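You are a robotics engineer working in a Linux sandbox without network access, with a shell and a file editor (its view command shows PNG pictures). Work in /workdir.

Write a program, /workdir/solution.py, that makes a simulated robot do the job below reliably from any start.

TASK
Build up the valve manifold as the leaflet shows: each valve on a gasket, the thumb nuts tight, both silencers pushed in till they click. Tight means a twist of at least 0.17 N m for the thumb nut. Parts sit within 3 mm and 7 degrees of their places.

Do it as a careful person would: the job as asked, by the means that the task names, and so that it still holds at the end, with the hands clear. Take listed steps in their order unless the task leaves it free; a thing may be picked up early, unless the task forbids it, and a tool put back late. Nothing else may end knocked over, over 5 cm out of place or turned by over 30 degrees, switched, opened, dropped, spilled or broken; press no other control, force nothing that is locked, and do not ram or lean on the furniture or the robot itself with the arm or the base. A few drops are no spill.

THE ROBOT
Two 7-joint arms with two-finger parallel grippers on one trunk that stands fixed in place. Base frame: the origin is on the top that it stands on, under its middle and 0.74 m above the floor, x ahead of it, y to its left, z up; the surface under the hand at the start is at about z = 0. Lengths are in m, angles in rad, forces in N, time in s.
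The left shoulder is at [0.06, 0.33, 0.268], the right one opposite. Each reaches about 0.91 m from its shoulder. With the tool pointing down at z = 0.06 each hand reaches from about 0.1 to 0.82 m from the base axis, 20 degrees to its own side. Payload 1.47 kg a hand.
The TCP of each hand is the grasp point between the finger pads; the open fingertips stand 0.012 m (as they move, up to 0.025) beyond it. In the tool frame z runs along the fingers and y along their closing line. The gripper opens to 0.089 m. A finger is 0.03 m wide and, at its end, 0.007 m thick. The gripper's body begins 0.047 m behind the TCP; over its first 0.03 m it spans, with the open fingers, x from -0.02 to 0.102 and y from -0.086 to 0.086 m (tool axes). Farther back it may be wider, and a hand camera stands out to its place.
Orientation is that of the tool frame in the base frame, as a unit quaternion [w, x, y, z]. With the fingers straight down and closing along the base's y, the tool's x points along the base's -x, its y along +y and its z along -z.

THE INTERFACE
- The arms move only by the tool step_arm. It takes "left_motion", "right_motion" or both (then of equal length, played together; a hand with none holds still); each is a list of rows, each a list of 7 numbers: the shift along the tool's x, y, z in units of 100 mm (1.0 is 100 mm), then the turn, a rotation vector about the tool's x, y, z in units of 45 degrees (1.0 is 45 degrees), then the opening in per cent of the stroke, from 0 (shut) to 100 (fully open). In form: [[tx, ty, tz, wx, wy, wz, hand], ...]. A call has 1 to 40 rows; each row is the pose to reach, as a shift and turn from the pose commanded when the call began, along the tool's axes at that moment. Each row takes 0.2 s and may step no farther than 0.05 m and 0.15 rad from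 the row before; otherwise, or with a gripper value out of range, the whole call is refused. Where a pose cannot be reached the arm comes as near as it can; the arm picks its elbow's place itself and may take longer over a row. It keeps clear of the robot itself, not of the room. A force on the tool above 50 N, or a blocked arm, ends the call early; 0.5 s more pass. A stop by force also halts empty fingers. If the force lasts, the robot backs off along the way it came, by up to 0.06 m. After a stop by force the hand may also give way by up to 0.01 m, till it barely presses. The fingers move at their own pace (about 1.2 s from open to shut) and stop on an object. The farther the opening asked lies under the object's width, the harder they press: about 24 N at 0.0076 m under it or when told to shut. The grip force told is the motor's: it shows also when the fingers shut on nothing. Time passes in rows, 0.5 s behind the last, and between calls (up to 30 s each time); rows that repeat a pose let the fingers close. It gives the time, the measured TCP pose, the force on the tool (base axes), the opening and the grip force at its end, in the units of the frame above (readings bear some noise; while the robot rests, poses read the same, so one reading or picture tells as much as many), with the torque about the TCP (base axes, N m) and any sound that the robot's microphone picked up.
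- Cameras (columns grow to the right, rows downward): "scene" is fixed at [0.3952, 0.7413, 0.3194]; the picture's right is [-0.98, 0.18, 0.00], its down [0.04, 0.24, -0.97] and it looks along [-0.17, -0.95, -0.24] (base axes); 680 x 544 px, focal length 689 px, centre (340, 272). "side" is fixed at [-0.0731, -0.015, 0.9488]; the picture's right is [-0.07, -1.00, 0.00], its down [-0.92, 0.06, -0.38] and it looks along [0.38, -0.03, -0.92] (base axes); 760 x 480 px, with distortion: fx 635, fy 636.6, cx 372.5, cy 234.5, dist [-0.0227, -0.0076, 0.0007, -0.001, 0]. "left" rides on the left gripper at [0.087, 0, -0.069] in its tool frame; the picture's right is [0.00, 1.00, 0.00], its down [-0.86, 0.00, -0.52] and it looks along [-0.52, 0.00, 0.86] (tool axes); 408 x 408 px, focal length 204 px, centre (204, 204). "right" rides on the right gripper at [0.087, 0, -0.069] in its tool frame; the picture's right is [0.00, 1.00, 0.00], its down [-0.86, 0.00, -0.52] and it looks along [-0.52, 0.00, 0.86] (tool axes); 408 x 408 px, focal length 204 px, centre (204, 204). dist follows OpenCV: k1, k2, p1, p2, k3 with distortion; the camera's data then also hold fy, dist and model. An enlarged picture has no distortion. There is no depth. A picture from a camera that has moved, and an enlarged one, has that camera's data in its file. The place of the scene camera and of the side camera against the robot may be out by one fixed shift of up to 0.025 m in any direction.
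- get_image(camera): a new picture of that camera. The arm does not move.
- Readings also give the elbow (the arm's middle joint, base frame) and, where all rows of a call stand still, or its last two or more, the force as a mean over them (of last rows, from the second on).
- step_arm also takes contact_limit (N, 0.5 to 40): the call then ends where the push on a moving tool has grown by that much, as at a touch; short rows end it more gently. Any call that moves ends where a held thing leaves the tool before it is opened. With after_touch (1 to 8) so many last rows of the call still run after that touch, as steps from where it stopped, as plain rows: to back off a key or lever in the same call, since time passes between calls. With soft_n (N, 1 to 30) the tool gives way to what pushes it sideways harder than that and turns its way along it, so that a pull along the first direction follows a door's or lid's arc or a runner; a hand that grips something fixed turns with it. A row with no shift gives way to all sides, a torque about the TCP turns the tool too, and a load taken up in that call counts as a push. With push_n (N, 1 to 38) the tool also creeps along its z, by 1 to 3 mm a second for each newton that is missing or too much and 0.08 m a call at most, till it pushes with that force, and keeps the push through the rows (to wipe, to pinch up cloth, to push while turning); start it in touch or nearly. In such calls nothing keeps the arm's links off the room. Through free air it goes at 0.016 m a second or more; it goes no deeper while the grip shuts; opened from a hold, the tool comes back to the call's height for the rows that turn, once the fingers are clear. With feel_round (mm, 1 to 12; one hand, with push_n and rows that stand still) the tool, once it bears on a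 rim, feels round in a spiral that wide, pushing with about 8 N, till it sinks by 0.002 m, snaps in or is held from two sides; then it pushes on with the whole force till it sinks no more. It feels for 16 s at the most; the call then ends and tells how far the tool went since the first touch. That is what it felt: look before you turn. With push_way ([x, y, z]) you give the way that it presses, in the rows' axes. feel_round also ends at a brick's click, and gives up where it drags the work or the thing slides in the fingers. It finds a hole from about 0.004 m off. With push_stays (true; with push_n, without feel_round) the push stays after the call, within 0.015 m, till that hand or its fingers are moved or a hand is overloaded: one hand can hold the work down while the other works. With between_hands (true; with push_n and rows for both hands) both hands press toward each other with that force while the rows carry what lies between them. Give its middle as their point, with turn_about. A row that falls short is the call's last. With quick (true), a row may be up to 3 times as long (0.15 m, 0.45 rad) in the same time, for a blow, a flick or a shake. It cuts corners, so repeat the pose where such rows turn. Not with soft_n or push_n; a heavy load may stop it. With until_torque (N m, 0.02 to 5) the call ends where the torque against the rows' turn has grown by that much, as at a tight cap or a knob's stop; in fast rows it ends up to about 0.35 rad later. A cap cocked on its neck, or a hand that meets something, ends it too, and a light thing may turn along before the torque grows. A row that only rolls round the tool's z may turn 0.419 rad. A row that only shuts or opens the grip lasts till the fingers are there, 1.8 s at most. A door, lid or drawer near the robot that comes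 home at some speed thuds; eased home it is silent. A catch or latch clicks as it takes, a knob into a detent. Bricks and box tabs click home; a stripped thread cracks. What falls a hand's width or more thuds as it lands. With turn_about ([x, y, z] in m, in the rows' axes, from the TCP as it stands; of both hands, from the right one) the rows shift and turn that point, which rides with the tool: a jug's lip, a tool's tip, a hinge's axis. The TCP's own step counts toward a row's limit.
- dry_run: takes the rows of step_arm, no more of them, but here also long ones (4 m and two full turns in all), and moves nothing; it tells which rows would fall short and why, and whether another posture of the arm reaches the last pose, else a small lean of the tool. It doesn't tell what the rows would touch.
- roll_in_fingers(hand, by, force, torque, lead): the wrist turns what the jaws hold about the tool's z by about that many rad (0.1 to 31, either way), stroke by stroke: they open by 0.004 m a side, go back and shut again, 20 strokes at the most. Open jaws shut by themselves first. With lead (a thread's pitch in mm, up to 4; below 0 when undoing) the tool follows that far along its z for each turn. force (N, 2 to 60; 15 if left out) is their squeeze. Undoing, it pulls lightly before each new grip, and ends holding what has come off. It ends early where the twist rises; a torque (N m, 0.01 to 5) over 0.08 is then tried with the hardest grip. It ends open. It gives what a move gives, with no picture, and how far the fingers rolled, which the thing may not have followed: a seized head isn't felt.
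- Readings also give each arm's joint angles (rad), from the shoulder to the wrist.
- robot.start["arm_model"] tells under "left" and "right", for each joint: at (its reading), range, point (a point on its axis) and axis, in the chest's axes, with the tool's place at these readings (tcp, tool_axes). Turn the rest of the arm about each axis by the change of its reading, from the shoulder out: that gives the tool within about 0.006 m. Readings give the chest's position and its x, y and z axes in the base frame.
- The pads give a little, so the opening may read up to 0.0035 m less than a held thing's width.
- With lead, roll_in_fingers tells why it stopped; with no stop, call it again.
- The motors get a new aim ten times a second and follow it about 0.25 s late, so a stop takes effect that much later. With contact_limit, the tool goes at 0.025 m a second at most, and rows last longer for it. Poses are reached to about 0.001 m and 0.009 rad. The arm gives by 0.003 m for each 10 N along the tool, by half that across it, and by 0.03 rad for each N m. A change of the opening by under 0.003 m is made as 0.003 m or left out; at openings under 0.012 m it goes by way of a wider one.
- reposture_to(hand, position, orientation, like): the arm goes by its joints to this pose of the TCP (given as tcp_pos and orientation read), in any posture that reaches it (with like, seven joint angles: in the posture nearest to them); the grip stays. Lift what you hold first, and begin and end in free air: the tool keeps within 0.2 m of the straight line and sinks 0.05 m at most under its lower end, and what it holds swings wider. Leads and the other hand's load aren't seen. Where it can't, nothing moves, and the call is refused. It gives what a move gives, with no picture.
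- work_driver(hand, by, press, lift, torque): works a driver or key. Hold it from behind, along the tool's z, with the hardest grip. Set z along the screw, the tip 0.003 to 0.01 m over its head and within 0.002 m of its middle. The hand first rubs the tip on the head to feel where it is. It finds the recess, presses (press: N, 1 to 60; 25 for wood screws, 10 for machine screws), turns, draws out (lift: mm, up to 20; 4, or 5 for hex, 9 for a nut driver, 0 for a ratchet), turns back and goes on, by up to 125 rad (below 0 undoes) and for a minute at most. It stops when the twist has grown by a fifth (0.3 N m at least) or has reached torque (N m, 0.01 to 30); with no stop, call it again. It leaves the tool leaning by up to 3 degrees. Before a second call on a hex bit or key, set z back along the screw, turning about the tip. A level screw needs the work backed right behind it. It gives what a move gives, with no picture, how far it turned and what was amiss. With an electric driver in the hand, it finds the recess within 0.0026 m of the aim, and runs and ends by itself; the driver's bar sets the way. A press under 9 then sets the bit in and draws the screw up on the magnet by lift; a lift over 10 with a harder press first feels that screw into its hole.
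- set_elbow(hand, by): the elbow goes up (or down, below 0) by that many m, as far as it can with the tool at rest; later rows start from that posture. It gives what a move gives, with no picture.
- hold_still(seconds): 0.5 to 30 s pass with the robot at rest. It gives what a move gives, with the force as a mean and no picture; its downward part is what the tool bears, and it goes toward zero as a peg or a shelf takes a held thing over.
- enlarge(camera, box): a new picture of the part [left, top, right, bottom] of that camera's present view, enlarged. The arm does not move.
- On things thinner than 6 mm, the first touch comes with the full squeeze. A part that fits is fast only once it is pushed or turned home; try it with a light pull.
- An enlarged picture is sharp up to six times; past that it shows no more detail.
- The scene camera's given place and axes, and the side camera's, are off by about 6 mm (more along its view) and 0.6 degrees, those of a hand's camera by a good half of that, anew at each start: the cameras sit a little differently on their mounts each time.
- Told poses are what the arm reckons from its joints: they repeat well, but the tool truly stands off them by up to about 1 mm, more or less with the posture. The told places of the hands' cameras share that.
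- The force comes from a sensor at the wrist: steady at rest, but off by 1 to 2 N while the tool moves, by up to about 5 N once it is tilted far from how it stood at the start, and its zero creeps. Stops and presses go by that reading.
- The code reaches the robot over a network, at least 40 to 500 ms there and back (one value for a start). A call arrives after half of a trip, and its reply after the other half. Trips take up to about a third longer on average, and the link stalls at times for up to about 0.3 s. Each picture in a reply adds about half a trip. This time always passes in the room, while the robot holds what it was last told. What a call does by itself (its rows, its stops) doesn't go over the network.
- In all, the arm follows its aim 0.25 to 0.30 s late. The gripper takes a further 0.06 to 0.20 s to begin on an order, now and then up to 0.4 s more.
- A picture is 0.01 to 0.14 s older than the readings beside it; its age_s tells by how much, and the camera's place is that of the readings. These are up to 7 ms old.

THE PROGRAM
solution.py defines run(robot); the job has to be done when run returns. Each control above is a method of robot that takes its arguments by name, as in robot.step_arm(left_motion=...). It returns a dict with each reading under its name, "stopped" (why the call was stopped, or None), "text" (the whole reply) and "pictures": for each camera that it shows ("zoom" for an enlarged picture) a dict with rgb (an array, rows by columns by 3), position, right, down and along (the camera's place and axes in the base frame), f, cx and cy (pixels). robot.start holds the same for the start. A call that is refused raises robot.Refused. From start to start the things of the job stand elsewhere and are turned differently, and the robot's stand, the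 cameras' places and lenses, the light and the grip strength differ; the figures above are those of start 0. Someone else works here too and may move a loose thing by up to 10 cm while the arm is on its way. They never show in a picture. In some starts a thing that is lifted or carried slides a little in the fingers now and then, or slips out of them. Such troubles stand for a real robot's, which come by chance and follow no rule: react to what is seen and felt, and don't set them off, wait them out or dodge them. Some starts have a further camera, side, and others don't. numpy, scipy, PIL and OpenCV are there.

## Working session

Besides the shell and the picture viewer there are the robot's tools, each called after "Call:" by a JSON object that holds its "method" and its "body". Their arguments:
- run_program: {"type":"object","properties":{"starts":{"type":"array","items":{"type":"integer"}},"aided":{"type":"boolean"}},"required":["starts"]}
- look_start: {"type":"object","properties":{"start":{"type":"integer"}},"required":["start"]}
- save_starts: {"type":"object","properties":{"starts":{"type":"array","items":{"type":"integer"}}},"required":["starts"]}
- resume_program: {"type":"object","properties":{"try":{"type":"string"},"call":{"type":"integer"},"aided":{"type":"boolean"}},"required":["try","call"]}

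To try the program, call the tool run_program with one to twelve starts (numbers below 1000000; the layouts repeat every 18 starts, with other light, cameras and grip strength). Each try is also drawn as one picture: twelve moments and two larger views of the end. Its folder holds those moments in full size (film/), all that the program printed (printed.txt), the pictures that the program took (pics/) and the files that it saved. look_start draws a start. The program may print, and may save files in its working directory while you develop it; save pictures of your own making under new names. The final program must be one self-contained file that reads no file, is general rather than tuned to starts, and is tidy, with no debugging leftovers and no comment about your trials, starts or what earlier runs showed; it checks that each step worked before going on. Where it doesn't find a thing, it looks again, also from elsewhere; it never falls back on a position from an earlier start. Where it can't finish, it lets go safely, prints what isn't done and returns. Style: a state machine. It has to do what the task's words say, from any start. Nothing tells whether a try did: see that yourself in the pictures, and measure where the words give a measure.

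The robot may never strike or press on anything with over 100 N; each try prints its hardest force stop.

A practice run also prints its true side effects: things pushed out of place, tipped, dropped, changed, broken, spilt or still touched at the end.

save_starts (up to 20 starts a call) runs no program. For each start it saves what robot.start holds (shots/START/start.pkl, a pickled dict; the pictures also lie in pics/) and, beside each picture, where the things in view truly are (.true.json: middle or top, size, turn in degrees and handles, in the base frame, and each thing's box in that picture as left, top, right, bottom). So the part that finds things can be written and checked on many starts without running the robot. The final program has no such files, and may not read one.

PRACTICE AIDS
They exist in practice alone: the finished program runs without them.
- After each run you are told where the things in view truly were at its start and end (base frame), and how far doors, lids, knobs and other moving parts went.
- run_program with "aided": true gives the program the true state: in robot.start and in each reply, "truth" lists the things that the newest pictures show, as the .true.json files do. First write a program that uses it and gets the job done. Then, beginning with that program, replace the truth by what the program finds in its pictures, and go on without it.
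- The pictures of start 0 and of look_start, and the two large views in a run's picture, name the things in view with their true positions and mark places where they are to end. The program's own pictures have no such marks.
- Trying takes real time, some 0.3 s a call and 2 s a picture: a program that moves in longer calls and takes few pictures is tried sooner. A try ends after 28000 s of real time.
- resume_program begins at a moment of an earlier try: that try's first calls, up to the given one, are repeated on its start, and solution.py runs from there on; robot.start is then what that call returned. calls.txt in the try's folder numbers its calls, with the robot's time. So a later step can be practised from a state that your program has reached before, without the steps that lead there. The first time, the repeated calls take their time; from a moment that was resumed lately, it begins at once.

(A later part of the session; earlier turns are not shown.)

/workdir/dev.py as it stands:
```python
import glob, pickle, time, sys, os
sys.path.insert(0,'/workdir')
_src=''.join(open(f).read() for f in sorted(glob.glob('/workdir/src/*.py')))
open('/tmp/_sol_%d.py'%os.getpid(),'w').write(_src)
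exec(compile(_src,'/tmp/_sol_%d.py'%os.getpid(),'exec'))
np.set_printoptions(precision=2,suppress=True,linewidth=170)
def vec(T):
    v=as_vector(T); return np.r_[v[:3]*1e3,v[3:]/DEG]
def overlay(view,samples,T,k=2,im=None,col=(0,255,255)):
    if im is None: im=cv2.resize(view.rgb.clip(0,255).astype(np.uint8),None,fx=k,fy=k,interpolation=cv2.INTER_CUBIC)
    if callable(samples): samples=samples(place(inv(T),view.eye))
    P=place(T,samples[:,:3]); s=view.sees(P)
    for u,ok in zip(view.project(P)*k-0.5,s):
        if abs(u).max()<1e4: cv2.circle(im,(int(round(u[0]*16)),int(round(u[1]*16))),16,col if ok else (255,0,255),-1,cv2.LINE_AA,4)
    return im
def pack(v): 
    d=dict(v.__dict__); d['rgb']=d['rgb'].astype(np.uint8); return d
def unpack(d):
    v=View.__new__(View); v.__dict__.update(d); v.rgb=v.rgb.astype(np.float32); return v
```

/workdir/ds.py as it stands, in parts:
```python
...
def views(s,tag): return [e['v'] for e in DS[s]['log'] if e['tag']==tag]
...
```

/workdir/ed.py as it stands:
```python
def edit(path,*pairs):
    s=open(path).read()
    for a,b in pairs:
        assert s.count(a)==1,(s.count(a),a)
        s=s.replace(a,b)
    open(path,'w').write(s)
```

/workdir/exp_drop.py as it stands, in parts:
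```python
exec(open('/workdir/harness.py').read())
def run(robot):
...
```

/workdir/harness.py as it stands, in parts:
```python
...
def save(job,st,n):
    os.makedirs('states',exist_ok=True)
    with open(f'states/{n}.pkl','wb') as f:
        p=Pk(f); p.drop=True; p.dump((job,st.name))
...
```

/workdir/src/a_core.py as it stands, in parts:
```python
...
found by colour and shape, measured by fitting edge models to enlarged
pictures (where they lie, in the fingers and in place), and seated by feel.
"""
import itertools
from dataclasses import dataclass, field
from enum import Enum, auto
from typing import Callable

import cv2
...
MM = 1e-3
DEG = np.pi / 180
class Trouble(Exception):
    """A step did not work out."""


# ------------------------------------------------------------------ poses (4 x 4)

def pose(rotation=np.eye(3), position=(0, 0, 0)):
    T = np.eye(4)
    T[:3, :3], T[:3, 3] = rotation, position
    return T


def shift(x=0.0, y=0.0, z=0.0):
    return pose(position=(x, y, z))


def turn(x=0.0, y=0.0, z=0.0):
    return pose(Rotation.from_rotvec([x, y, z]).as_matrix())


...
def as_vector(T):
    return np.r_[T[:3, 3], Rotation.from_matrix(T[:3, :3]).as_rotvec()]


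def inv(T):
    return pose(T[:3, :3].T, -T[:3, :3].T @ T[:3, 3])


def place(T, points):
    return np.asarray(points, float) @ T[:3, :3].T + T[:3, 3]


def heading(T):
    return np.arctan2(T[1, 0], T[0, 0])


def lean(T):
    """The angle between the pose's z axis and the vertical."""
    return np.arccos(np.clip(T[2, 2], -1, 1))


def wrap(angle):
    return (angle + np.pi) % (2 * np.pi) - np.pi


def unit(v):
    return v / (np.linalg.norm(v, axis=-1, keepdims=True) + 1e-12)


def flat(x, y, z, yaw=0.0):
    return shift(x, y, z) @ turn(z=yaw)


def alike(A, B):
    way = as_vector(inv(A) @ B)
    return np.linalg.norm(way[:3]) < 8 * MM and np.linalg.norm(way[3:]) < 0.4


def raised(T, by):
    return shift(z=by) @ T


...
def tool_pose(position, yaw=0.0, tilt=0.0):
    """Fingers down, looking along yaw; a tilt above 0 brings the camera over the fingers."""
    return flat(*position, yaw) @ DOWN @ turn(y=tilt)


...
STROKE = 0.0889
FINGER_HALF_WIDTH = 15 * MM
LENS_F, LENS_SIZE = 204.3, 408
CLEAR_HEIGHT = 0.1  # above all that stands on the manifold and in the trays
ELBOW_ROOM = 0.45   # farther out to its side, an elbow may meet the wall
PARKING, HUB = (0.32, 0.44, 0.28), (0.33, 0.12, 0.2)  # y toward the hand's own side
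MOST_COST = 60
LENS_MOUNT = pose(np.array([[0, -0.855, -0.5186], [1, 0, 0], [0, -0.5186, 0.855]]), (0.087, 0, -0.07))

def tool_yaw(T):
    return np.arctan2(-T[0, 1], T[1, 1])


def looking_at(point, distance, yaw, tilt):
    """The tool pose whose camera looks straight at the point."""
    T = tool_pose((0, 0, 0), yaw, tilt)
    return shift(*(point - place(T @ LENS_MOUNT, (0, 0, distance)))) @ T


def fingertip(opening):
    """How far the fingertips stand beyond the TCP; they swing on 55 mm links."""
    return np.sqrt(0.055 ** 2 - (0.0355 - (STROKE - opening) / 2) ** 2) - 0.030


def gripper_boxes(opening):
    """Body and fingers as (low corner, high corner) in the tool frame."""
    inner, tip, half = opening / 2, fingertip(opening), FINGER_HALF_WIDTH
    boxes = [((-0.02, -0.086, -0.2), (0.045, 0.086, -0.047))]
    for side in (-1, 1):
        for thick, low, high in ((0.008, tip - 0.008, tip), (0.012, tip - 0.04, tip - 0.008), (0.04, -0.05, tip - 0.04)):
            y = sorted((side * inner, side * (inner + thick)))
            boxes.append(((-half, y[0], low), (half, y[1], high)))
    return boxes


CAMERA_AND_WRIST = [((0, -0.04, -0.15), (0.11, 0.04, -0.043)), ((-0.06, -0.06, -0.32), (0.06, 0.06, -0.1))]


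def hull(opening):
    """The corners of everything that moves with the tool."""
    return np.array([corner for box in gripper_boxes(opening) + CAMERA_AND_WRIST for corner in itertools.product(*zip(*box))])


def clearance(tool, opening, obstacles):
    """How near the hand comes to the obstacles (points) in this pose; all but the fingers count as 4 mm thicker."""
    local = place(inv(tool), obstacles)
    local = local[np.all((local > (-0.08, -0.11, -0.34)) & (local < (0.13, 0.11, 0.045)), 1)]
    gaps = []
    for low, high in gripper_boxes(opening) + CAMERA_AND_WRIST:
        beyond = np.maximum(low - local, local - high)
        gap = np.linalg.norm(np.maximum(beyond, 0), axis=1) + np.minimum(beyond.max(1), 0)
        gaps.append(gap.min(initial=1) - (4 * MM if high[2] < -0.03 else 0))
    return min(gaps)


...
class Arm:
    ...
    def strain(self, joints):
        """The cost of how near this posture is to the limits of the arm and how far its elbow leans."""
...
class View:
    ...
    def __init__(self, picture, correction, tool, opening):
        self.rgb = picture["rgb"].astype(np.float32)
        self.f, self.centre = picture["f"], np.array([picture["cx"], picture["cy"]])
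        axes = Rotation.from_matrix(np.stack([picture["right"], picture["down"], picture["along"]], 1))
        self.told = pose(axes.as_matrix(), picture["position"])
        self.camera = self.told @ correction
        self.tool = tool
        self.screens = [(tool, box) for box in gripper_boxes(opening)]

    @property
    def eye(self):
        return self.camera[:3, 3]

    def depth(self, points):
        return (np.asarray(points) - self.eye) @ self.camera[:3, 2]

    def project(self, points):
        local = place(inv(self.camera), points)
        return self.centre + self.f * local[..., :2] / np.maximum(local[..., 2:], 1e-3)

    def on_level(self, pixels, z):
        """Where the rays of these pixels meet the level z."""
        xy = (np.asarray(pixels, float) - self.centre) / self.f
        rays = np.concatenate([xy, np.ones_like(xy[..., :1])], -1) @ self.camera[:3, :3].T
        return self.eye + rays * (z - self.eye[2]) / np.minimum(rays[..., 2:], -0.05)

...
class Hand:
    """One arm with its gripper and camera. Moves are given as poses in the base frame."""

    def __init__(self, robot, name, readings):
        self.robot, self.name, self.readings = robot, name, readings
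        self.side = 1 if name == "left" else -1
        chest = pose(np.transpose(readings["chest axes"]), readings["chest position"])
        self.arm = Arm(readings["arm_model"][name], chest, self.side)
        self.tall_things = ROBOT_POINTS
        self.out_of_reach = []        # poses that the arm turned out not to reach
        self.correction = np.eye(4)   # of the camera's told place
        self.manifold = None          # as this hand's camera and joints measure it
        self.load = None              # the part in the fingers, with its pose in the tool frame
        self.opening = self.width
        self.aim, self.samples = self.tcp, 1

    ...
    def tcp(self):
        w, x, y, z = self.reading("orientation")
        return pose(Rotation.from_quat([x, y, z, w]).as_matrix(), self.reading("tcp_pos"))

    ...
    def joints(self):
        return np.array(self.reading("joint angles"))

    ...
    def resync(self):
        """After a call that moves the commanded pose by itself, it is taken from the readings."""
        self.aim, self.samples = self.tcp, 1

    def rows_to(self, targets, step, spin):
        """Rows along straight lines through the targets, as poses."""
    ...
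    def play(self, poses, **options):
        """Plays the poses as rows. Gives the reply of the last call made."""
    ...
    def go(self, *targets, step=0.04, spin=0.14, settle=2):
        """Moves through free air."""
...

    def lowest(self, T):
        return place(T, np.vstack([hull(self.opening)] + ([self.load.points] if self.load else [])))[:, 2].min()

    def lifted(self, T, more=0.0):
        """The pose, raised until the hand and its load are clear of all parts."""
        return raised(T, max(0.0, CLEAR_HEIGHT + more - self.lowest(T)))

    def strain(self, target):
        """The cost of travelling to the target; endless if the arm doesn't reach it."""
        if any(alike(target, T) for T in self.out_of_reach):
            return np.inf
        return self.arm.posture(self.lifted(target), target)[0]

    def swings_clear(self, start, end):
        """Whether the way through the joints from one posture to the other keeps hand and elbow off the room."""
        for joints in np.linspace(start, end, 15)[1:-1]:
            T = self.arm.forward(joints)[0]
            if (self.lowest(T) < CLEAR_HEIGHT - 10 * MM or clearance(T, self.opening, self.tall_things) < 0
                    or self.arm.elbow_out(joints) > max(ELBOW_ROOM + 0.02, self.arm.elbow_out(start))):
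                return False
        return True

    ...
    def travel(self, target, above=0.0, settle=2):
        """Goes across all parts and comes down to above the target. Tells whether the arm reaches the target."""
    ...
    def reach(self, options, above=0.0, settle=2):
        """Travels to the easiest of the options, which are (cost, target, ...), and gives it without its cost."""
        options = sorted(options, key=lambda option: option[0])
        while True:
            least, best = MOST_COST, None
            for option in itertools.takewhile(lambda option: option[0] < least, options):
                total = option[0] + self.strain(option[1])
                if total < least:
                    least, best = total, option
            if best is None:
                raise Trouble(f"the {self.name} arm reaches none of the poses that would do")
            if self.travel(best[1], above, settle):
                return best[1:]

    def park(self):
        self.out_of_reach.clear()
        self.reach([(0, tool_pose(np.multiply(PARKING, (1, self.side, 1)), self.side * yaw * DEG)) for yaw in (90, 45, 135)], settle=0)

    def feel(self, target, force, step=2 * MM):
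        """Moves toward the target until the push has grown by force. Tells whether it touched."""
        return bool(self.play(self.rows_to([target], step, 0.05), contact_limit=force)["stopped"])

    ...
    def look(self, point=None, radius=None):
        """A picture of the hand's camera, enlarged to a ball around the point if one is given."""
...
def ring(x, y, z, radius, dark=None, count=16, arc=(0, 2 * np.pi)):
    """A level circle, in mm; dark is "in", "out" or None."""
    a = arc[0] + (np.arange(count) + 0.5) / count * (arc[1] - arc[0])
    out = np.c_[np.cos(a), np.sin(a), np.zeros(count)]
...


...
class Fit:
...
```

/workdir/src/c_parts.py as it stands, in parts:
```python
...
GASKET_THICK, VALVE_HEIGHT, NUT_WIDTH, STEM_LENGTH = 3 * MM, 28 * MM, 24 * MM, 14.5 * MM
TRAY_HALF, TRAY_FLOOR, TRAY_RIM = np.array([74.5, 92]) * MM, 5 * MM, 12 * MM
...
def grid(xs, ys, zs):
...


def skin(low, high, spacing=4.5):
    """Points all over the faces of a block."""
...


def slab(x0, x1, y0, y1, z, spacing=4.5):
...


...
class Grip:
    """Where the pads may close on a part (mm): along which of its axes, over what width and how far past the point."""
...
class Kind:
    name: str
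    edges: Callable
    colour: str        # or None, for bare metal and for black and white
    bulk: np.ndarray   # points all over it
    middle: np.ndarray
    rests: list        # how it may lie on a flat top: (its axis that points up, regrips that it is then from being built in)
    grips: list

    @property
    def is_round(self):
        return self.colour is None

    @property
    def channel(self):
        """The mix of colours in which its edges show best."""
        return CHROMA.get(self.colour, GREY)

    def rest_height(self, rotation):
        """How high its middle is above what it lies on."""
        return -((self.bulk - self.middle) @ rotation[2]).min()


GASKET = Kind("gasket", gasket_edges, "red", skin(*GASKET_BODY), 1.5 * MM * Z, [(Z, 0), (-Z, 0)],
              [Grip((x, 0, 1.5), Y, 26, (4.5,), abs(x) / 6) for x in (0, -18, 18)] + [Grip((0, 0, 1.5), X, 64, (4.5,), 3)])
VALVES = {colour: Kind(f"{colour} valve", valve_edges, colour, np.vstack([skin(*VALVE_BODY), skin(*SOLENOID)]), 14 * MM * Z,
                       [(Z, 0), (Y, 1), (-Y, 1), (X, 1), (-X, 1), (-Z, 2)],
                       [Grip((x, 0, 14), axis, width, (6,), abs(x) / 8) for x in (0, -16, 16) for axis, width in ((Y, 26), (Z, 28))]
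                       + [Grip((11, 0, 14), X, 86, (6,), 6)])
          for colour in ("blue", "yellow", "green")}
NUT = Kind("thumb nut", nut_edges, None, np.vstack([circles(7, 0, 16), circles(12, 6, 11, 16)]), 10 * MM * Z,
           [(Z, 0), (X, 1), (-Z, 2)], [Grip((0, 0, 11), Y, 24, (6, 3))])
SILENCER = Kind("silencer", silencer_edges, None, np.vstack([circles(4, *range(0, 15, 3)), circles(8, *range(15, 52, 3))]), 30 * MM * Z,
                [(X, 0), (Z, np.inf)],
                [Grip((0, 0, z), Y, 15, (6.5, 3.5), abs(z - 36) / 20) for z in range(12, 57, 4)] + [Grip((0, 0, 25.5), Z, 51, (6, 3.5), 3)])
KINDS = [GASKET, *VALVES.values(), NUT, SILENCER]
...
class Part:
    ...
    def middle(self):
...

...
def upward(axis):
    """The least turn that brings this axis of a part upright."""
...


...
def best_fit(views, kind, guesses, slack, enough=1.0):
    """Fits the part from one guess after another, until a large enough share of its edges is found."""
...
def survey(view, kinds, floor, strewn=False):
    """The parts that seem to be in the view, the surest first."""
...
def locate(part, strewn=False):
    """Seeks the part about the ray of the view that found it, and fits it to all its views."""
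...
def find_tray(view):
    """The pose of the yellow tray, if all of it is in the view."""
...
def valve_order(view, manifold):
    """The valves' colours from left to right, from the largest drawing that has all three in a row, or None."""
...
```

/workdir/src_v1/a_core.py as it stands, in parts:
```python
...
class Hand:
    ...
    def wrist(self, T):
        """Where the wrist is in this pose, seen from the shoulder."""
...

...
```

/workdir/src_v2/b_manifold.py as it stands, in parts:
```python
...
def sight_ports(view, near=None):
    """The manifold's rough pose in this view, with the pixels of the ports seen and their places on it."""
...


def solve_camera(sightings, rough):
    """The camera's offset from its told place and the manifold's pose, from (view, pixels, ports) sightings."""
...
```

```bash
cd /workdir && python - <<'E'
from ed import edit
edit('src/a_core.py',
('import itertools\nfrom dataclasses','import heapq\nimport itertools\nfrom dataclasses'),
('from enum import Enum, auto\n','from enum import Enum, auto\nfrom functools import cached_property\n'),
('''    """A step did not work out."""
''','''    """A step did not work out."""


class OutOfReach(Trouble):
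    """The arm reaches none of the poses that would do."""
'''),
('''def heading(T):
    return np.arctan2(T[1, 0], T[0, 0])


def lean(T):
    """The angle between the pose's z axis and the vertical."""
    return np.arccos(np.clip(T[2, 2], -1, 1))


''',''),
('''CLEAR_HEIGHT = 0.1  # above all that stands on the manifold and in the trays
ELBOW_ROOM = 0.45   # farther''','''ELBOW_ROOM = 0.45  # farther'''),
('MOST_COST = 60\n',''),
('''def looking_at(''','''def tool_tilt(T):
    return np.arctan2(T[2, 0], -T[2, 2])


def looking_at('''),
('''def gripper_boxes(opening):
    """Body and fingers as (low corner, high corner) in the tool frame."""
    inner, tip, half = opening / 2, fingertip(opening), FINGER_HALF_WIDTH
    boxes = [((-0.02, -0.086, -0.2), (0.045, 0.086, -0.047))]
    for side in (-1, 1):
        for thick, low, high in ((0.008, tip - 0.008, tip), (0.012, tip - 0.04, tip - 0.008), (0.04, -0.05, tip - 0.04)):
            y = sorted((side * inner, side * (inner + thick)))
            boxes.append(((-half, y[0], low), (half, y[1], high)))
    return boxes


CAMERA_AND_WRIST = [((0, -0.04, -0.15), (0.11, 0.04, -0.043)), ((-0.06, -0.06, -0.32), (0.06, 0.06, -0.1))]


def hull(opening):
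    """The corners of everything that moves with the tool."""
    return np.array([corner for box in gripper_boxes(opening) + CAMERA_AND_WRIST for corner in itertools.product(*zip(*box))])


def clearance(tool, opening, obstacles):
    """How near the hand comes to the obstacles (points) in this pose; all but the fingers count as 4 mm thicker."""
    local = place(inv(tool), obstacles)
    local = local[np.all((local > (-0.08, -0.11, -0.34)) & (local < (0.13, 0.11, 0.045)), 1)]
    gaps = []
    for low, high in gripper_boxes(opening) + CAMERA_AND_WRIST:
        beyond = np.maximum(low - local, local - high)
        gap = np.linalg.norm(np.maximum(beyond, 0), axis=1) + np.minimum(beyond.max(1), 0)
        gaps.append(gap.min(initial=1) - (4 * MM if high[2] < -0.03 else 0))
    return min(gaps)
''','''def finger_boxes(opening):
    """The fingers as boxes: (low corner, high corner) in the tool frame."""
    inner, tip, half, boxes = opening / 2, fingertip(opening), FINGER_HALF_WIDTH, []
    for side in (-1, 1):
        for thick, low, high in ((0.008, tip - 0.008, tip), (0.012, tip - 0.04, tip - 0.008), (0.04, -0.05, tip - 0.04)):
            y = sorted((side * inner, side * (inner + thick)))
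            boxes.append(((-half, y[0], low), (half, y[1], high)))
    return boxes


def body_boxes(opening):
    """The gripper's body, its camera and the wrist."""
    half = max(opening / 2 + 0.042, 0.06)
    return [((-0.02, -half, -0.2), (0.045, half, -0.047)), ((0, -0.04, -0.15), (0.105, 0.04, -0.047)),
            ((-0.06, -0.06, -0.32), (0.06, 0.06, -0.1))]


def lowest(tool, boxes):
    return place(tool, [corner for box in boxes for corner in itertools.product(*zip(*box))])[:, 2].min()


def gap_to(points, boxes):
    """How near the points come to the boxes; below 0 for a point within one."""
    low, high = np.transpose(boxes, (1, 0, 2))
    points = points[np.all((points > low.min(0) - 0.01) & (points < high.max(0) + 0.01), 1), None]
    beyond = np.maximum(low - points, points - high)
    return (np.linalg.norm(np.maximum(beyond, 0), axis=2) + np.minimum(beyond.max(2), 0)).min(initial=1)


def clearance(tool, opening, obstacles, floor=0.0):
    """How near the hand comes to the table and the obstacles (points). The fingers may touch what is no higher than floor."""
    local, body = place(inv(tool), obstacles), body_boxes(opening)
    return min(gap_to(local[obstacles[:, 2] > floor + 1.5 * MM], finger_boxes(opening)),
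               gap_to(local, body) - 4 * MM, lowest(tool, body) - 4 * MM)
'''),
('''        self.screens = [(tool, box) for box in gripper_boxes(opening)]''','''        self.screens = [(tool, box) for box in finger_boxes(opening) + body_boxes(STROKE)[:1]]'''),
('''    def __init__(self, robot, name, readings):
        self.robot, self.name, self.readings = robot, name, readings''','''    def __init__(self, robot, name, readings, room):
        self.robot, self.name, self.readings, self.room = robot, name, readings, room'''),
('''        self.tall_things = ROBOT_POINTS
''',''),
('''    def lowest(self, T):
        return place(T, np.vstack([hull(self.opening)] + ([self.load.points] if self.load else [])))[:, 2].min()

    def lifted(self, T, more=0.0):
        """The pose, raised until the hand and its load are clear of all parts."""
        return raised(T, max(0.0, CLEAR_HEIGHT + more - self.lowest(T)))
''','''    def headroom(self, T):
        """How far above all parts the hand and its load are in this pose."""
        load = place(T, self.load.points)[:, 2].min() if self.load else 1
        return min(lowest(T, finger_boxes(self.opening) + body_boxes(self.opening)), load) - self.room.clear_height

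    def lifted(self, T, more=0.0):
        return raised(T, max(0.0, more - self.headroom(T)))
'''),
('''            if (self.lowest(T) < CLEAR_HEIGHT - 10 * MM or clearance(T, self.opening, self.tall_things) < 0''','''            if (self.headroom(T) < -10 * MM or clearance(T, self.opening, self.room.fixed) < 0'''),
('''        """Travels to the easiest of the options, which are (cost, target, ...), and gives it without its cost."""
        options = sorted(options, key=lambda option: option[0])
        while True:
            least, best = MOST_COST, None
            for option in itertools.takewhile(lambda option: option[0] < least, options):
                total = option[0] + self.strain(option[1])
                if total < least:
                    least, best = total, option
            if best is None:
                raise Trouble(f"the {self.name} arm reaches none of the poses that would do")
            if self.travel(best[1], above, settle):
                return best[1:]
''','''        """Travels to the cheapest of the options, which are (costs, target, ...), and gives it without its costs.

        The costs may be lazy: they are worked out one by one, as long as their option may be the cheapest.
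        """
        queue = [(0.0, number, itertools.chain(costs, map(self.strain, option[:1])), option) for number, (costs, *option) in enumerate(options)]
        while queue and queue[0][0] < np.inf:
            total, number, costs, option = heapq.heappop(queue)
            cost = next(costs, None)
            if cost is not None:
                heapq.heappush(queue, (total + cost, number, costs, option))
            elif self.travel(option[0], above, settle):
                return option
        raise OutOfReach(f"the {self.name} arm reaches none of the poses that would do")
'''),
('self.reach([(0, tool_pose(np.multiply(PARKING','self.reach([([], tool_pose(np.multiply(PARKING'),
)
edit('src/c_parts.py',
('''    grips: list

''','''    grips: list
    lowest_finger: float  # the level that the fingers may reach down to when it is built in

'''),
('''              [Grip((x, 0, 1.5), Y, 26, (4.5,), abs(x) / 6) for x in (0, -18, 18)] + [Grip((0, 0, 1.5), X, 64, (4.5,), 3)])''',
 '''              [Grip((x, 0, 1.5), Y, 26, (4.5,), abs(x) / 6) for x in (0, -18, 18)] + [Grip((0, 0, 1.5), X, 64, (4.5,), 3)], -7 * MM)'''),
('''                       [(Z, 0), (Y, 1), (-Y, 1), (X, 1), (-X, 1), (-Z, 2)],
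                       [Grip((x, 0, 14), axis, width, (6,), abs(x) / 8) for x in (0, -16, 16) for axis, width in ((Y, 26), (Z, 28))]
                       + [Grip((11, 0, 14), X, 86, (6,), 6)])''','''                       [(Z, 0), (X, 1), (-X, 1.3), (Y, 2), (-Y, 2), (-Z, 2)],
                       [Grip((x, 0, z), axis, width, depths, abs(x) / 8) for x in (0, -16, 16)
                        for z, axis, width, depths in ((18, Y, 26, (10, 6)), (14, Z, 28, (7,)))], -8 * MM)'''),
('''           [(Z, 0), (X, 1), (-Z, 2)], [Grip((0, 0, 11), Y, 24, (6, 3))])''','''           [(Z, 0), (X, 1), (-X, 1), (-Z, 2)], [Grip((0, 0, 11.5), Y, 24, (6.5, 3.5)), Grip((0, 0, 14), Y, 24, (6,), 1)], -9 * MM)'''),
('''                [(X, 0), (Z, np.inf)],
                [Grip((0, 0, z), Y, 15, (6.5, 3.5), abs(z - 36) / 20) for z in range(12, 57, 4)] + [Grip((0, 0, 25.5), Z, 51, (6, 3.5), 3)])''',
'''                [(X, 0), (-X, 0)],
                [Grip((0, 0, z), Y, 15, (6.5, 3.5), abs(z - 38) / 20) for z in range(10, 59, 4)] + [Grip((0, 0, 25.5), Z, 51, (6, 3.5), 3)],
                13 * MM)'''),
)
E
cat > src/d_room.py <<'E'


# ------------------------------------------------------------------ room to move

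YELLOW_TRAY_POINTS = np.vstack([frame(-x, x, y, 12)[:, :3] for x, y in ((74.5, 92), (72, 89.5))]
                               + [ring(35, y, z, r)[:, :3] for y in (-30, 30) for z in (14, 22) for r in (4, 8)]
                               + [ring(-35, y, 11, 2, count=4)[:, :3] for y in (-54, 0, 54)])
GREY_TRAY_POINTS = np.vstack([frame(-50 + rim, 160 - rim, 92 - rim, 13)[:, :3] for rim in (0, 3)]  # about its middle rib
                             + [slab(-25, 25, y - 5, y + 5, 17) for y in (-54, 0, 54)])
MANIFOLD_POINTS = np.vstack([skin((-36, -122, -27), (36, 122, 0), 6), slab(-50, -36, -110, 110, -8, 6), frame(-50, 50, 132, -27.5)[:, :3],
                             grid((-3, 3), np.add.outer(STATIONS, (-3, 3)).ravel(), range(6, 43, 6)), grid([-22], STATIONS, (6, 12))])
ROBOT_POINTS = np.vstack([ring(x, y, z, radius, count=36)[:, :3] for z in range(10, 340, 15)
                          for x, y, radius in ((60, 330, 70), (60, -330, 70), (20, 0, 70))])


class Room:
    """What is known to stand where, as points that a hand has to keep off."""

    def __init__(self):
        self.fixed, self.trays = ROBOT_POINTS, {}
        self.manifold = self.yellow_tray = self.leaflet_foot = None
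        self.loose = []
        self.built = []  # with their poses on the manifold

    def furnish(self, manifold):
        """Keeps the hands off what stands around the manifold: the leaflet, the wall and all that is beyond the trays."""
        self.manifold, self.leaflet_foot = manifold, manifold[:3, 3] * (1, 1, 0) + (0.135, 0, 0)
        leaflet = slab(0, 193, -260, 260, 0, 10) @ np.array([[1, 0, 1.4], [0, 1, 0], [0, 0, 0]])
        beyond_trays = [slab(-285, 215, *sorted((side * near, side * far)), z, 15)
                        for side in (-1, 1) for near, far, z in ((390, 430, 50), (430, 620, 120))]
        wall = grid(range(-285, 215, 20), [-620], range(120, 400, 20))
        self.fixed = np.vstack([ROBOT_POINTS, np.vstack([leaflet, wall, *beyond_trays]) + self.leaflet_foot])

    def note_trays(self, view):
        """The yellow tray shows by its colour, the grey one by the row of gaskets on its ribs."""
        tray = find_tray(view)
        if tray is not None:
            self.yellow_tray, self.trays["yellow"] = tray, place(tray, YELLOW_TRAY_POINTS)
        row = sorted((part.middle for part in self.loose if part.kind is GASKET), key=lambda middle: middle[1])
        if len(row) == 3 and abs(np.linalg.norm(row[2] - row[0]) - 108 * MM) < 5 * MM:
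            (x, y, _), (dx, dy, _) = np.mean(row, 0), row[2] - row[0]
            self.trays["grey"] = place(flat(x, y, 0, np.arctan2(-dx, dy)), GREY_TRAY_POINTS)

    @property
    def clear_height(self):
        """Above this, a hand is clear of the manifold, the trays and all parts."""
        return max([0.1] + [part.points[:, 2].max() + 20 * MM for part in self.loose])

    def others(self, part):
        return [other for other in self.loose if np.linalg.norm((other.middle - part.middle)[:2]) > 12 * MM]

    def obstacles(self, parts):
        on_manifold = np.vstack([MANIFOLD_POINTS] + [part.points for part in self.built])
        return np.vstack([self.fixed, place(self.manifold, on_manifold), *self.trays.values()] + [part.points for part in parts])

    def floor(self, view, pixels):
        """The height of what a part lies on that shows at these pixels."""
        valves = [(part.pose @ shift(11 * MM, 0, VALVE_HEIGHT), (43, 15)) for part in self.built if part.kind in VALVES.values()]
        heights = np.full(len(pixels), TRAY_FLOOR)
        for top, half in [(np.eye(4), (38, 124))] + valves:
            top = self.manifold @ top
            over = place(inv(top), view.on_level(pixels, top[2, 3] + 8 * MM))
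            heights[np.all(np.abs(over[:, :2]) < np.multiply(half, MM), 1)] = top[2, 3]
        return heights

    def may_be_loose(self, part):
        """Not if it is built in, or drawn on the leaflet."""
        x, y, _ = part.middle - self.leaflet_foot
        gaps = [(place(self.manifold, other.middle) - part.middle)[:2] for other in self.built if other.kind is part.kind]
        return (x < 0 or abs(y) > 0.23) and all(np.linalg.norm(gap) > 12 * MM for gap in gaps)

    def spare_places(self, kind):
        """Where a part may be set aside, as (cost, place). Round ones may roll, so they go into their tray if they can."""
        places = [(4.0, place(self.manifold, (0, y * MM, 0))) for y in (92, -92)]
        if kind.is_round and self.yellow_tray is not None:
            places += [(np.linalg.norm(spot) / 0.1, place(self.yellow_tray, spot + TRAY_FLOOR * Z)) for spot in slab(-40, 40, -60, 60, 0, 12)]
        return places


def crowding(tool, opening, obstacles, floor):
    """Nothing for a gap of 5 mm between hand and obstacles, a little for a narrower one and a lot for an overlap."""
    gap = clearance(tool, opening, obstacles, floor) / MM
    return 3 * max(0.0, 1 - gap / 5) + 10 * max(0.0, 0.5 - gap) if gap > -4 else np.inf


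# ------------------------------------------------------------------ grasps
# A part that doesn't lie as it is built in is gripped with a tilt and put down with the opposite one.

REGRIP_COST = 10


@dataclass(eq=False)
class Grasp:
    """The pads close on the part's grip and reach past it by depth, with gap on either side as they come."""
    part: Part
    grip: Grip
    frame: np.ndarray  # at the grip's point: y is the closing line and z the way in
    tilt: float
    depth: float
    gap: float

    @property
    def width(self):
        return self.grip.width * MM

    @property
    def opening(self):
        return self.width + 2 * self.gap

    @cached_property
    def tool(self):
        sine, cosine = abs(np.sin(self.tilt)), np.cos(self.tilt)
        along_tip = min(self.depth / (sine + 1e-9), 2 * FINGER_HALF_WIDTH)
        up_the_sides = (2 * self.depth - along_tip * sine) / cosine
        return self.frame @ turn(y=self.tilt) @ shift(np.copysign(FINGER_HALF_WIDTH - along_tip / 2, self.tilt), 0,
                                                      up_the_sides / 2 - fingertip(self.width))

    @property
    def load(self):
        """The part with its pose in the tool frame."""
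        return Part(self.part.kind, inv(self.tool) @ self.part.pose)

    def backed(self, by):
        return shift(*-by * self.frame[:3, 2]) @ self.tool


def twins(part):
    """The poses that the part may be said to have: a round one is turned about its axis until its y is level."""
    if part.kind.is_round:
        x, y, z = part.pose[2, :3]
        spins = np.arange(0, 180, 15) * DEG if abs(z) > np.cos(12 * DEG) else [0]
        return [part.pose @ turn(z=np.arctan2(y, x) + spin) for spin in spins]
    return [part.pose] + [part.pose @ shift(z=GASKET_THICK) @ turn(x=np.pi)] * (part.kind is GASKET)


def grasps(part):
    """The ways to grip the part, as (cost, grasp)."""
    for T, grip, way in itertools.product(twins(part), part.kind.grips, (1, -1)):
        closing = way * T[:3, :3] @ grip.axis
        if abs(closing[2]) < np.sin(46 * DEG):
            inward = unit(closing[2] * closing - Z)
            frame = pose(np.c_[np.cross(closing, inward), closing, inward], place(T, np.multiply(grip.point, MM)))
            for tilt, depth, gap in itertools.product((0, 12, 24, 35, 45, 55, -12, -24), grip.depths, (5, 3.5, 2.5)):
                yield (grip.cost + abs(tilt) / 15 + (grip.depths[0] - depth) / 3 + 4 * abs(closing[2]),
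                       Grasp(Part(part.kind, T), grip, frame, tilt * DEG, depth * MM, gap * MM))


def workable(tool):
    """Whether the hand can put something down in this attitude."""
    return abs(tool[2, 1]) < 0.3 and -50 * DEG < tool_tilt(tool) < 60 * DEG


def finger_level(load, width):
    """How low the fingers reach in the frame of the part that they hold."""
    return lowest(inv(load.pose), finger_boxes(width))


def seat_cost(load, width):
    """How awkward it is to build the part in as it is held; endless if that can't be done."""
    tool, spare = inv(load.pose), (finger_level(load, width) - load.kind.lowest_finger) / MM
    if spare < 0 or not workable(tool):
        return np.inf
    return max(0.0, 4 - spare) + max(0.0, abs(tool_tilt(tool)) / DEG - 35) / 5


def rests_in_reach(load):
    """How the held part can be put down, as (cost, its pose with its middle over the origin)."""
    for up, regrips in load.kind.rests:
        rest = upward(up)
        if workable(rest @ inv(load.pose)):
            yield REGRIP_COST * regrips, raised(rest, load.kind.rest_height(rest[:3, :3])) @ shift(*-load.kind.middle)


def onward_cost(grasp, reluctance=0.0):
    """What it costs to bring the part to its seat from this grasp, at once or by setting it aside."""
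    cost = seat_cost(grasp.load, grasp.width)
    if cost < np.inf:
        return cost
    return 8 + reluctance + min((cost for cost, _ in rests_in_reach(grasp.load)), default=np.inf)
E
cat > src/e_job.py <<'E'


# ------------------------------------------------------------------ the job

CALIBRATION_VIEWS = [(0, 25, (0.01, 0, 0.11)), (85, 0, (0, 0, 0.1)), (170, 0, (-0.01, 0, 0.1)), (60, -25, (0, 0, 0.1)),
                     (0, -30, (0, 0, 0.09)), (0, 0, (0, 0.05, 0.09)), (0, 0, (0, -0.05, 0.09))]  # yaw, tilt, place over the manifold
LOOKOUTS = [(0.01, 0.26), (0, 0.08), (-0.08, 0.2), (0.03, 0.38), (0, -0.08), (-0.12, 0), (0.08, 0.2), (0, -0.24)]  # y toward the hand's side
LET_GO_HEIGHTS = {NUT: 6.5 * MM, SILENCER: 2 * MM}  # how far above their seats these stand before they are made fast
TIGHT = 0.175  # N m
MOST_TRIES = 10


class State(Enum):
    GET_READY = auto()
    CALIBRATE = auto()
    READ_LEAFLET = auto()
    NEXT_STEP = auto()
    FIND = auto()
    PICK = auto()
    SET_ASIDE = auto()
    CARRY = auto()
    LOWER = auto()
    PRESS_HOME = auto()
    SCREW_DOWN = auto()
    TIGHTEN = auto()
    CHECK = auto()
    RECOVER = auto()
    FINISH = auto()
    DONE = auto()


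@dataclass
class Step:
    title: str
    hand: Hand
    kind: Kind
    seat: np.ndarray  # the part's pose on the manifold
    fast: bool = False
    tries: int = 0
    last_seen: np.ndarray = None  # where the part was when it left the fingers
    tried: list = field(default_factory=list)  # the tool poses of its grasps so far


class Job:
    """The state machine: each state is the method of its name and gives the next state."""

    def __init__(self, robot):
        readings = {key: value for key, value in robot.start.items() if key != "pictures"}
        self.room = Room()
        self.hands = self.left, self.right = [Hand(robot, name, readings, self.room) for name in ("left", "right")]
        self.hand, self.steps = self.right, None
        self.part = self.grasp = self.seat = None
        self.setbacks = 0

    @property
    def step(self):
        return self.steps[0]

    def run(self, state=State.GET_READY):
        while state is not State.DONE:
            try:
                state = getattr(self, state.name.lower())()
            except Trouble as trouble:
                print(f"{state.name}: {trouble}")
                self.setbacks += 1
                state = State.RECOVER if self.setbacks < MOST_TRIES else State.FINISH

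    # -------------------------------------------------------------- shared moves

    def take_turn(self, hand):
        if hand is not self.hand:
            self.hand.park()
            self.hand = hand

    def view_of(self, point, distance, radius, tilt=25 * DEG):
        """A picture of the point from above, or None if the arm can't get there."""
        hand = self.hand
        hand.opening = STROKE
        for yaw in (60, 20, 100):
            if hand.travel(looking_at(np.array(point), distance, hand.side * yaw * DEG, tilt)):
                return hand.look(point, radius)
        return None

    def close_view(self, part):
        centre = (part.points.min(0) + part.points.max(0)) / 2
        return self.hand.look(centre, np.linalg.norm(part.points - centre, axis=1).max() + 12 * MM)

    def load_in_room(self):
        return Part(self.hand.load.kind, self.hand.tcp @ self.hand.load.pose)

    def follow_load(self):
        """Looks how the part sits in the fingers now."""
        hand, part, axis = self.hand, self.load_in_room(), self.grasp.grip.axis
        if abs(hand.width - self.grasp.width) > 4 * MM:
            raise Trouble(f"the {part.kind.name} is no longer in the fingers")
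        pivot = shift(*place(hand.load.pose, np.multiply(self.grasp.grip.point, MM)))
        slid = [raised(hand.tcp @ shift(x * MM) @ pivot @ turn(y=angle * DEG) @ inv(pivot) @ hand.load.pose, -z * MM)
                for angle in (0, -9, 9) for x in (0, -3, 3) for z in (0, 3, 6, -3)]
        fit = best_fit([self.close_view(part)], part.kind, slid, np.r_[1.5 - axis, 0.7 + 2.3 * axis], enough=part.kind.good_share)
        if fit.share < 0.42:
            raise Trouble(f"the {part.kind.name} doesn't sit in the fingers as it should")
        hand.load = Part(part.kind, inv(hand.tcp) @ fit.pose)

    def let_go(self):
        hand = self.hand
        hand.grip(min(hand.width + 9 * MM, STROKE))
        if hand.load:
            self.step.last_seen, hand.load = self.load_in_room().middle, None
        hand.go(raised(hand.aim, 40 * MM), step=0.02, settle=0)

    def put_down(self, options):
        tool, = self.hand.reach(options, 15 * MM)
        self.hand.feel(raised(tool, -4 * MM), 5)
        self.room.loose.append(self.load_in_room())
        self.let_go()

    # -------------------------------------------------------------- getting ready

    def get_ready(self):
        for hand in self.hands:
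            hand.opening = STROKE
            hand.park()
        return State.CALIBRATE

    def calibrate(self):
        for hand in (self.right, self.left):
            if hand.manifold is None:
                self.take_turn(hand)
                self.calibrate_camera(self.find_manifold())
        self.room.furnish(self.left.manifold)
        return State.READ_LEAFLET

    def find_manifold(self):
        known = [tuple(hand.manifold[:2, 3]) for hand in self.hands if hand.manifold is not None]
        for x, y in known + list(itertools.product((0.28, 0.37, 0.22), (-0.04, 0.05, -0.13, 0.14, -0.22))):
            view = self.view_of((x, y, MANIFOLD_TOP), 0.25 - 0.01 * self.setbacks, 0.125)
            sighting = view and sight_ports(view)
            if sighting:
                return sighting[0]
        raise Trouble("the manifold is nowhere to be seen")

    def calibrate_camera(self, rough):
        hand, sightings = self.hand, []
        for yaw, tilt, over in CALIBRATION_VIEWS:
            if hand.travel(tool_pose(place(rough, over), hand.side * yaw * DEG, tilt * DEG)):
                view = hand.look(rough[:3, 3], 0.062)
                sighting = sight_ports(view, rough)
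                if sighting:
                    sightings.append((view, *sighting[1:]))
        if len(sightings) < 5:
            raise Trouble(f"the {hand.name} camera saw the ports too seldom")
        correction, manifold, scatter = solve_camera(sightings, rough)
        if scatter > 0.5 * MM:
            raise Trouble(f"the {hand.name} camera's views don't agree")
        hand.correction, hand.manifold = correction, manifold

    def read_leaflet(self):
        for aside in (0, -0.08, 0.08):
            view = self.view_of(self.room.leaflet_foot + (0.035, aside, 0.053), 0.25, 0.17, -12 * DEG)
            colours = view and valve_order(view, self.room.manifold)
            if colours:
                break
        else:
            raise Trouble("the valves' order can't be read from the leaflet")
        layers = [(self.left, [GASKET] * 3, 0), (self.left, [VALVES[colour] for colour in colours], GASKET_THICK),
                  (self.right, [NUT] * 3, GASKET_THICK + VALVE_HEIGHT)]
        self.steps = [Step(f"{kind.name} on station {number}", hand, kind, shift(0, y * MM, z))
                      for hand, kinds, z in layers for number, kind, y in zip((1, 2, 3), kinds, STATIONS)]
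        self.steps += [Step(f"silencer in the {side} exhaust", self.right, SILENCER, shift(0, y * MM, -STEM_LENGTH))
                       for side, y in zip(("left", "right"), EXHAUSTS)]
        return State.NEXT_STEP

    # -------------------------------------------------------------- fetching a part

    def next_step(self):
        if not self.steps:
            return State.FINISH
        self.setbacks = 0
        self.step.hand.out_of_reach.clear()
        self.take_turn(self.step.hand)
        return State.FIND

    def find(self):
        """Seeks the step's part: first where it was last seen, then in its tray, then all round."""
        step, last_seen = self.step, self.step.last_seen
        step.tries, step.last_seen = step.tries + 1, None
        if step.tries > MOST_TRIES:
            return State.FINISH
        lookouts = [(self.room.manifold[:2, 3] + (x, self.hand.side * y), None) for x, y in LOOKOUTS]
        for centre, stray in ([] if last_seen is None else [(last_seen[:2], last_seen)]) + lookouts:
            view = self.view_of(np.r_[centre, 0.01], 0.27, 0.14)
            for strewn in () if view is None else (False, True) if stray is None else (True,):
                self.take_stock(view, strewn)
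                while leads := [part for part in self.room.loose if part.kind is step.kind]:
                    if stray is not None:
                        leads = [min(leads, key=lambda part: np.linalg.norm((part.middle - stray)[:2]))]
                    if self.inspect(leads):
                        return State.PICK
                    self.room.loose.remove(self.part)
        raise Trouble(f"no {step.kind.name} is to be seen")

    def take_stock(self, view, strewn):
        """Notes the parts in the view; if strewn, those of the step's kind however they lie."""
        room, wanted = self.room, self.step.kind
        kinds = [kind for kind in KINDS if kind.is_round == wanted.is_round]
        parts = [part for part in survey(view, kinds, room.floor) if part.sureness > 0.7]
        if strewn:
            parts = [part for part in parts if part.kind is not wanted] + survey(view, [wanted], room.floor, strewn)
        room.loose = [part for part in parts if room.may_be_loose(part)]
        room.note_trays(view)

    def inspect(self, leads):
        """Measures the handiest of the parts from close by, from more sides if it lies oddly. Tells whether it is really there."""
        self.part = leads[0]
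        try:
            self.hover(leads, 70 * MM)
            self.part.views.append(self.close_view(self.part))
            fit = locate(self.part)
        except OutOfReach:
            fit = Fit(self.part.pose)
        if fit.share < self.part.kind.good_share:
            fit = self.study(self.part)
        self.part.pose = fit.pose
        return fit.share > 0.45

    def study(self, part):
        """Looks at the part from two opposite sides."""
        hand, over, yaws = self.hand, part.middle + 0.095 * Z, np.arange(0, 360, 20) * DEG
        try:
            first, = hand.reach([([], tool_pose(over, yaw)) for yaw in yaws])
            part.views.append(self.close_view(part))
            hand.reach([([-abs(wrap(yaw - tool_yaw(first))) * 4 + 4 * np.pi], tool_pose(over, yaw)) for yaw in yaws])
            part.views.append(self.close_view(part))
        except OutOfReach:
            return Fit(part.pose)
        return locate(part, strewn=True)

    def hover(self, parts, above):
        """Chooses one of the parts and a grasp for it, and brings the hand over it."""
        def costs(cost, grasp, obstacles):
            yield cost
            yield onward_cost(grasp, 2 * (self.step.tries - 1)) + 3 * sum(alike(grasp.tool, tool) for tool in self.step.tried)
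            yield crowding(grasp.tool, grasp.opening, obstacles, grasp.part.points[:, 2].min())

        options = []
        for part in parts:
            obstacles = self.room.obstacles(self.room.others(part) + [part])
            options += [(costs(cost, grasp, obstacles), grasp.tool, part, grasp) for cost, grasp in grasps(part)]
        _, self.part, self.grasp = self.hand.reach(options, above)

    def pick(self):
        self.hover([self.part], 65 * MM)
        hand, grasp, name = self.hand, self.grasp, self.part.kind.name
        self.step.tried.append(grasp.tool)
        hand.grip(grasp.opening)
        hand.go(grasp.backed(40 * MM))
        if hand.feel(grasp.tool, 5):
            if hand.tcp[2, 3] > grasp.tool[2, 3] + grasp.depth - 1 * MM:
                raise Trouble(f"the fingers met something on their way down to the {name}")
            hand.go(raised(hand.aim, 1 * MM))
        hand.grip(0)
        if abs(hand.width - grasp.width) > 4 * MM:
            raise Trouble(f"the fingers didn't close on the {name}")
        x, _, z = place(inv(hand.tcp), grasp.tool[:3, 3])
        hand.load = Part(self.part.kind, shift(x, 0, z) @ grasp.load.pose)
        self.room.loose = self.room.others(self.part)
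        if hand.feel(raised(hand.aim, 30 * MM), 12, step=5 * MM):
            raise Trouble(f"the {name} didn't come up in the fingers")
        return State.CARRY if seat_cost(hand.load, grasp.width) < np.inf else State.SET_ASIDE

    def set_aside(self):
        """Puts the part down where, and so that, the hand can get a better grip on it."""
        hand, kind, width = self.hand, self.step.kind, self.grasp.width
        obstacles = self.room.obstacles(self.room.loose)

        def costs(cost, part, tool, again, floor):
            yield cost
            near = obstacles[(np.linalg.norm(obstacles - part.middle, axis=1) < 0.07) & (obstacles[:, 2] > floor + 1.5 * MM)]
            yield 0 if np.linalg.norm(part.points[::5, None] - near, axis=2).min(initial=1) > 7 * MM else np.inf
            yield crowding(tool, width + 9 * MM, obstacles, floor)
            yield crowding(again, width + 14 * MM, obstacles, floor)
            yield 2 * hand.strain(again)

        options = []
        for cost, rest in rests_in_reach(hand.load):
            _, best = min(grasps(Part(kind, rest)), key=lambda pair: pair[0] + onward_cost(pair[1]))
            tool = rest @ inv(hand.load.pose)
            fall = max(0.0, -lowest(tool, finger_boxes(width)))
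            for (place_cost, spot), yaw in itertools.product(self.room.spare_places(kind), np.arange(0, 360, 20) * DEG):
                there = flat(*spot, yaw)
                put = raised(there @ tool, fall)
                options.append((costs(cost + place_cost + fall / (2 * MM), Part(kind, there @ rest), put, there @ best.tool, spot[2]), put))
        self.put_down(options)
        return State.FIND

    # -------------------------------------------------------------- building it in

    def over_seat(self, by):
        """The tool pose that holds the part this far above its seat."""
        return raised(self.seat, by) @ inv(self.hand.load.pose)

    def above_seat(self):
        return self.load_in_room().pose[2, 3] - self.seat[2, 3]

    @property
    def entry(self):
        """How far above its seat the part meets its stud or port."""
        return STEM_LENGTH if self.step.kind is SILENCER else STUD_HEIGHT - self.step.seat[2, 3]

    def carry(self):
        hand, width, obstacles = self.hand, self.grasp.width, self.room.obstacles(self.room.loose)
        self.follow_load()
        if seat_cost(hand.load, width) == np.inf:
            return State.SET_ASIDE
        options = []
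        for yaw in np.arange(0, 360, 10) if self.step.kind.is_round else [0]:
            seat = hand.manifold @ self.step.seat @ turn(z=yaw * DEG)
            tool = seat @ inv(hand.load.pose)
            options.append(([crowding(tool, width + 9 * MM, obstacles, seat[2, 3])], tool, seat))
        try:
            _, self.seat = hand.reach(options, self.entry + 8 * MM)
        except OutOfReach:
            return State.SET_ASIDE
        return State.LOWER

    def lower(self):
        """Lowers the part onto its stud or into its port; where it catches, the hand feels round for the way in."""
        hand = self.hand
        for spiral in (2.5, 3, 4):
            self.follow_load()
            low_enough = max(LET_GO_HEIGHTS.get(self.step.kind, 0), -finger_level(hand.load, self.grasp.width)) + 2.5 * MM
            hand.go(self.over_seat(self.entry + 5 * MM), step=0.01)
            hand.feel(self.over_seat(-2 * MM), 5)
            for level, wide in ((self.entry - 2.5 * MM, spiral), (low_enough, 1.5)):
                if self.above_seat() > max(level, low_enough):
                    hand.play([hand.aim] * 2, push_n=8, feel_round=wide, push_way=list(-hand.aim[2, :3]))
                    hand.feel(raised(hand.aim, -2 * MM - self.above_seat()), 5)
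            if self.above_seat() < low_enough:
                self.let_go()
                return State.CHECK
            hand.go(raised(hand.aim, self.entry + 8 * MM - self.above_seat()), step=0.01)
        raise Trouble(f"the {self.step.kind.name} doesn't go down to its seat")

    def press_home(self):
        """Pushes on the silencer's top with shut fingers."""
        hand = self.hand
        top = place(hand.manifold @ self.step.seat, (0, 0, 51 * MM))
        hand.opening = 0
        pressed, = hand.reach([([], tool_pose(top + fingertip(0) * Z, hand.side * yaw * DEG)) for yaw in (30, 60, 90)], 25 * MM, 6)
        reply = hand.play(hand.rows_to([raised(pressed, -14 * MM)], 2 * MM, 0.05), contact_limit=26)
        self.step.fast = "snap" in reply["text"] or "click" in reply["text"] or bool(reply["stopped"])
        hand.go(raised(pressed, 30 * MM), settle=0)
        return State.CHECK

    def on_nut(self, yaw, by=0.0):
        return tool_pose(place(self.hand.manifold @ self.step.seat, (0, 0, 7 * MM + fingertip(NUT_WIDTH) + by)), yaw)

    def roll(self, angle, **options):
        """Rolls the tool about its own axis, clockwise from above."""
        count = int(abs(angle) / 0.41) + 1
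        return self.hand.play([self.hand.aim @ turn(z=angle * (i + 1) / count) for i in range(count)], **options)

    def stroke(self, length, torque, press=0.0):
        """Turns the open hand back, grips the nut and turns it. Tells whether the twist rose to torque."""
        hand = self.hand
        hand.grip(NUT_WIDTH + 8 * MM)
        self.roll(-np.clip(2.5 - hand.side * hand.joints[6], 0, length))
        hand.go(self.on_nut(tool_yaw(hand.aim), press))
        hand.grip(0)
        if abs(hand.width - NUT_WIDTH) > 3 * MM:
            raise Trouble("the fingers didn't close on the nut")
        if press:
            hand.play([raised(hand.aim, -press)])
        reply = self.roll(min(length, 2.8 + hand.side * hand.joints[6]), until_torque=torque)
        return "torque" in (reply["stopped"] or "")

    def screw_down(self):
        hand = self.hand
        hand.opening = NUT_WIDTH + 8 * MM
        on_nut, = hand.reach([([], self.on_nut(0))], 25 * MM)
        if hand.feel(on_nut, 5):
            raise Trouble("the fingers met something on their way down to the nut")
        for stroke in range(13):
            if self.stroke(5.0, 0.08, 1.5 * MM if stroke == 0 else 0):
                return State.TIGHTEN
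        raise Trouble("the nut doesn't come to its seat")

    def tighten(self):
        """The nut is tight once it has borne the twist in three strokes."""
        borne = 0
        for _ in range(12):
            borne += self.stroke(3.2, TIGHT)
            if borne == 3:
                self.step.fast = True
                break
        self.let_go()
        return State.CHECK

    def check(self):
        """Looks where the manifold is now, and whether and how the step's part sits on it."""
        hand, step = self.hand, self.step
        self.follow_manifold()
        seat = hand.manifold @ step.seat
        fit = best_fit([self.close_view(Part(step.kind, seat))], step.kind, [raised(seat, z * MM) for z in (0, 4, 8, 12)], (0.4, 0.4, 3, 1, 1, 4))
        off = as_vector(inv(seat) @ fit.pose)
        if fit.share < 0.55 or np.linalg.norm(off[:2]) > 2 * MM or np.linalg.norm(off[3:]) > 5 * DEG:
            return State.FIND
        if off[2] < 2 * MM and (step.fast or not step.kind.is_round):
            self.room.built.append(Part(step.kind, step.seat))
            self.steps.pop(0)
            return State.NEXT_STEP
        step.tries += 1
        if step.tries > MOST_TRIES:
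            return State.FINISH
        return {NUT: State.SCREW_DOWN, SILENCER: State.PRESS_HOME}.get(step.kind, State.FIND)

    def follow_manifold(self):
        hand = self.hand
        hand.opening = STROKE
        hand.reach([([abs(yaw - 20) / 20], tool_pose(place(hand.manifold, (0.01, 0, 0.13)), hand.side * yaw * DEG)) for yaw in (20, 0, 40)])
        hand.look(hand.manifold[:3, 3], 0.135)

    # -------------------------------------------------------------- setbacks and the end

    def free_hand(self):
        """Puts back what the hand still holds, and lifts it clear."""
        hand = self.hand
        hand.resync()
        hand.grip(hand.opening)
        if hand.load and hand.width > 5 * MM:
            self.put_down([([], self.grasp.tool)])
        else:
            self.let_go()

    def recover(self):
        self.free_hand()
        if self.setbacks > 1:
            self.hand.park()
        if self.steps is None:
            return State.GET_READY if self.room.manifold is None else State.READ_LEAFLET
        return State.CHECK

    def finish(self):
        for action in (self.free_hand, self.hand.park):
            try:
                action()
            except Trouble as trouble:
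                print(f"FINISH: {trouble}")
        if self.steps is None:
            print("Not done: nothing is built.")
        elif self.steps:
            print("Not done:", "; ".join(step.title for step in self.steps))
        else:
            print("The manifold is built.")
        return State.DONE


def run(robot):
    Job(robot).run()
E
python - <<'E'
import sys; sys.path.insert(0,'/workdir')
from ed import edit
edit('/workdir/src/c_parts.py',('''    def rest_height(self''','''    @property
    def good_share(self):
        """The share of its edges that shows in a close view if its pose is right."""
        return 0.6 if self.is_round else 0.75

    def rest_height(self'''))
E
python -c "import dev"
```

```text
(no output)
```

```bash
cd /workdir && python - <<'E'
from dev import *
from PIL import Image
ims=[]
for s in (30,31,33):
    D=pickle.load(open(f'runs/026_start{s}/drops.pkl','rb'))
    o=[e for e in D if e['tag']=='over']
    for e in (o[0],o[-1]): ims.append(e['view']['rgb'])
Image.fromarray(np.vstack([np.hstack(ims[0::2]),np.hstack(ims[1::2])])).save('v/over.png')
E
```

```text
(no output)
```

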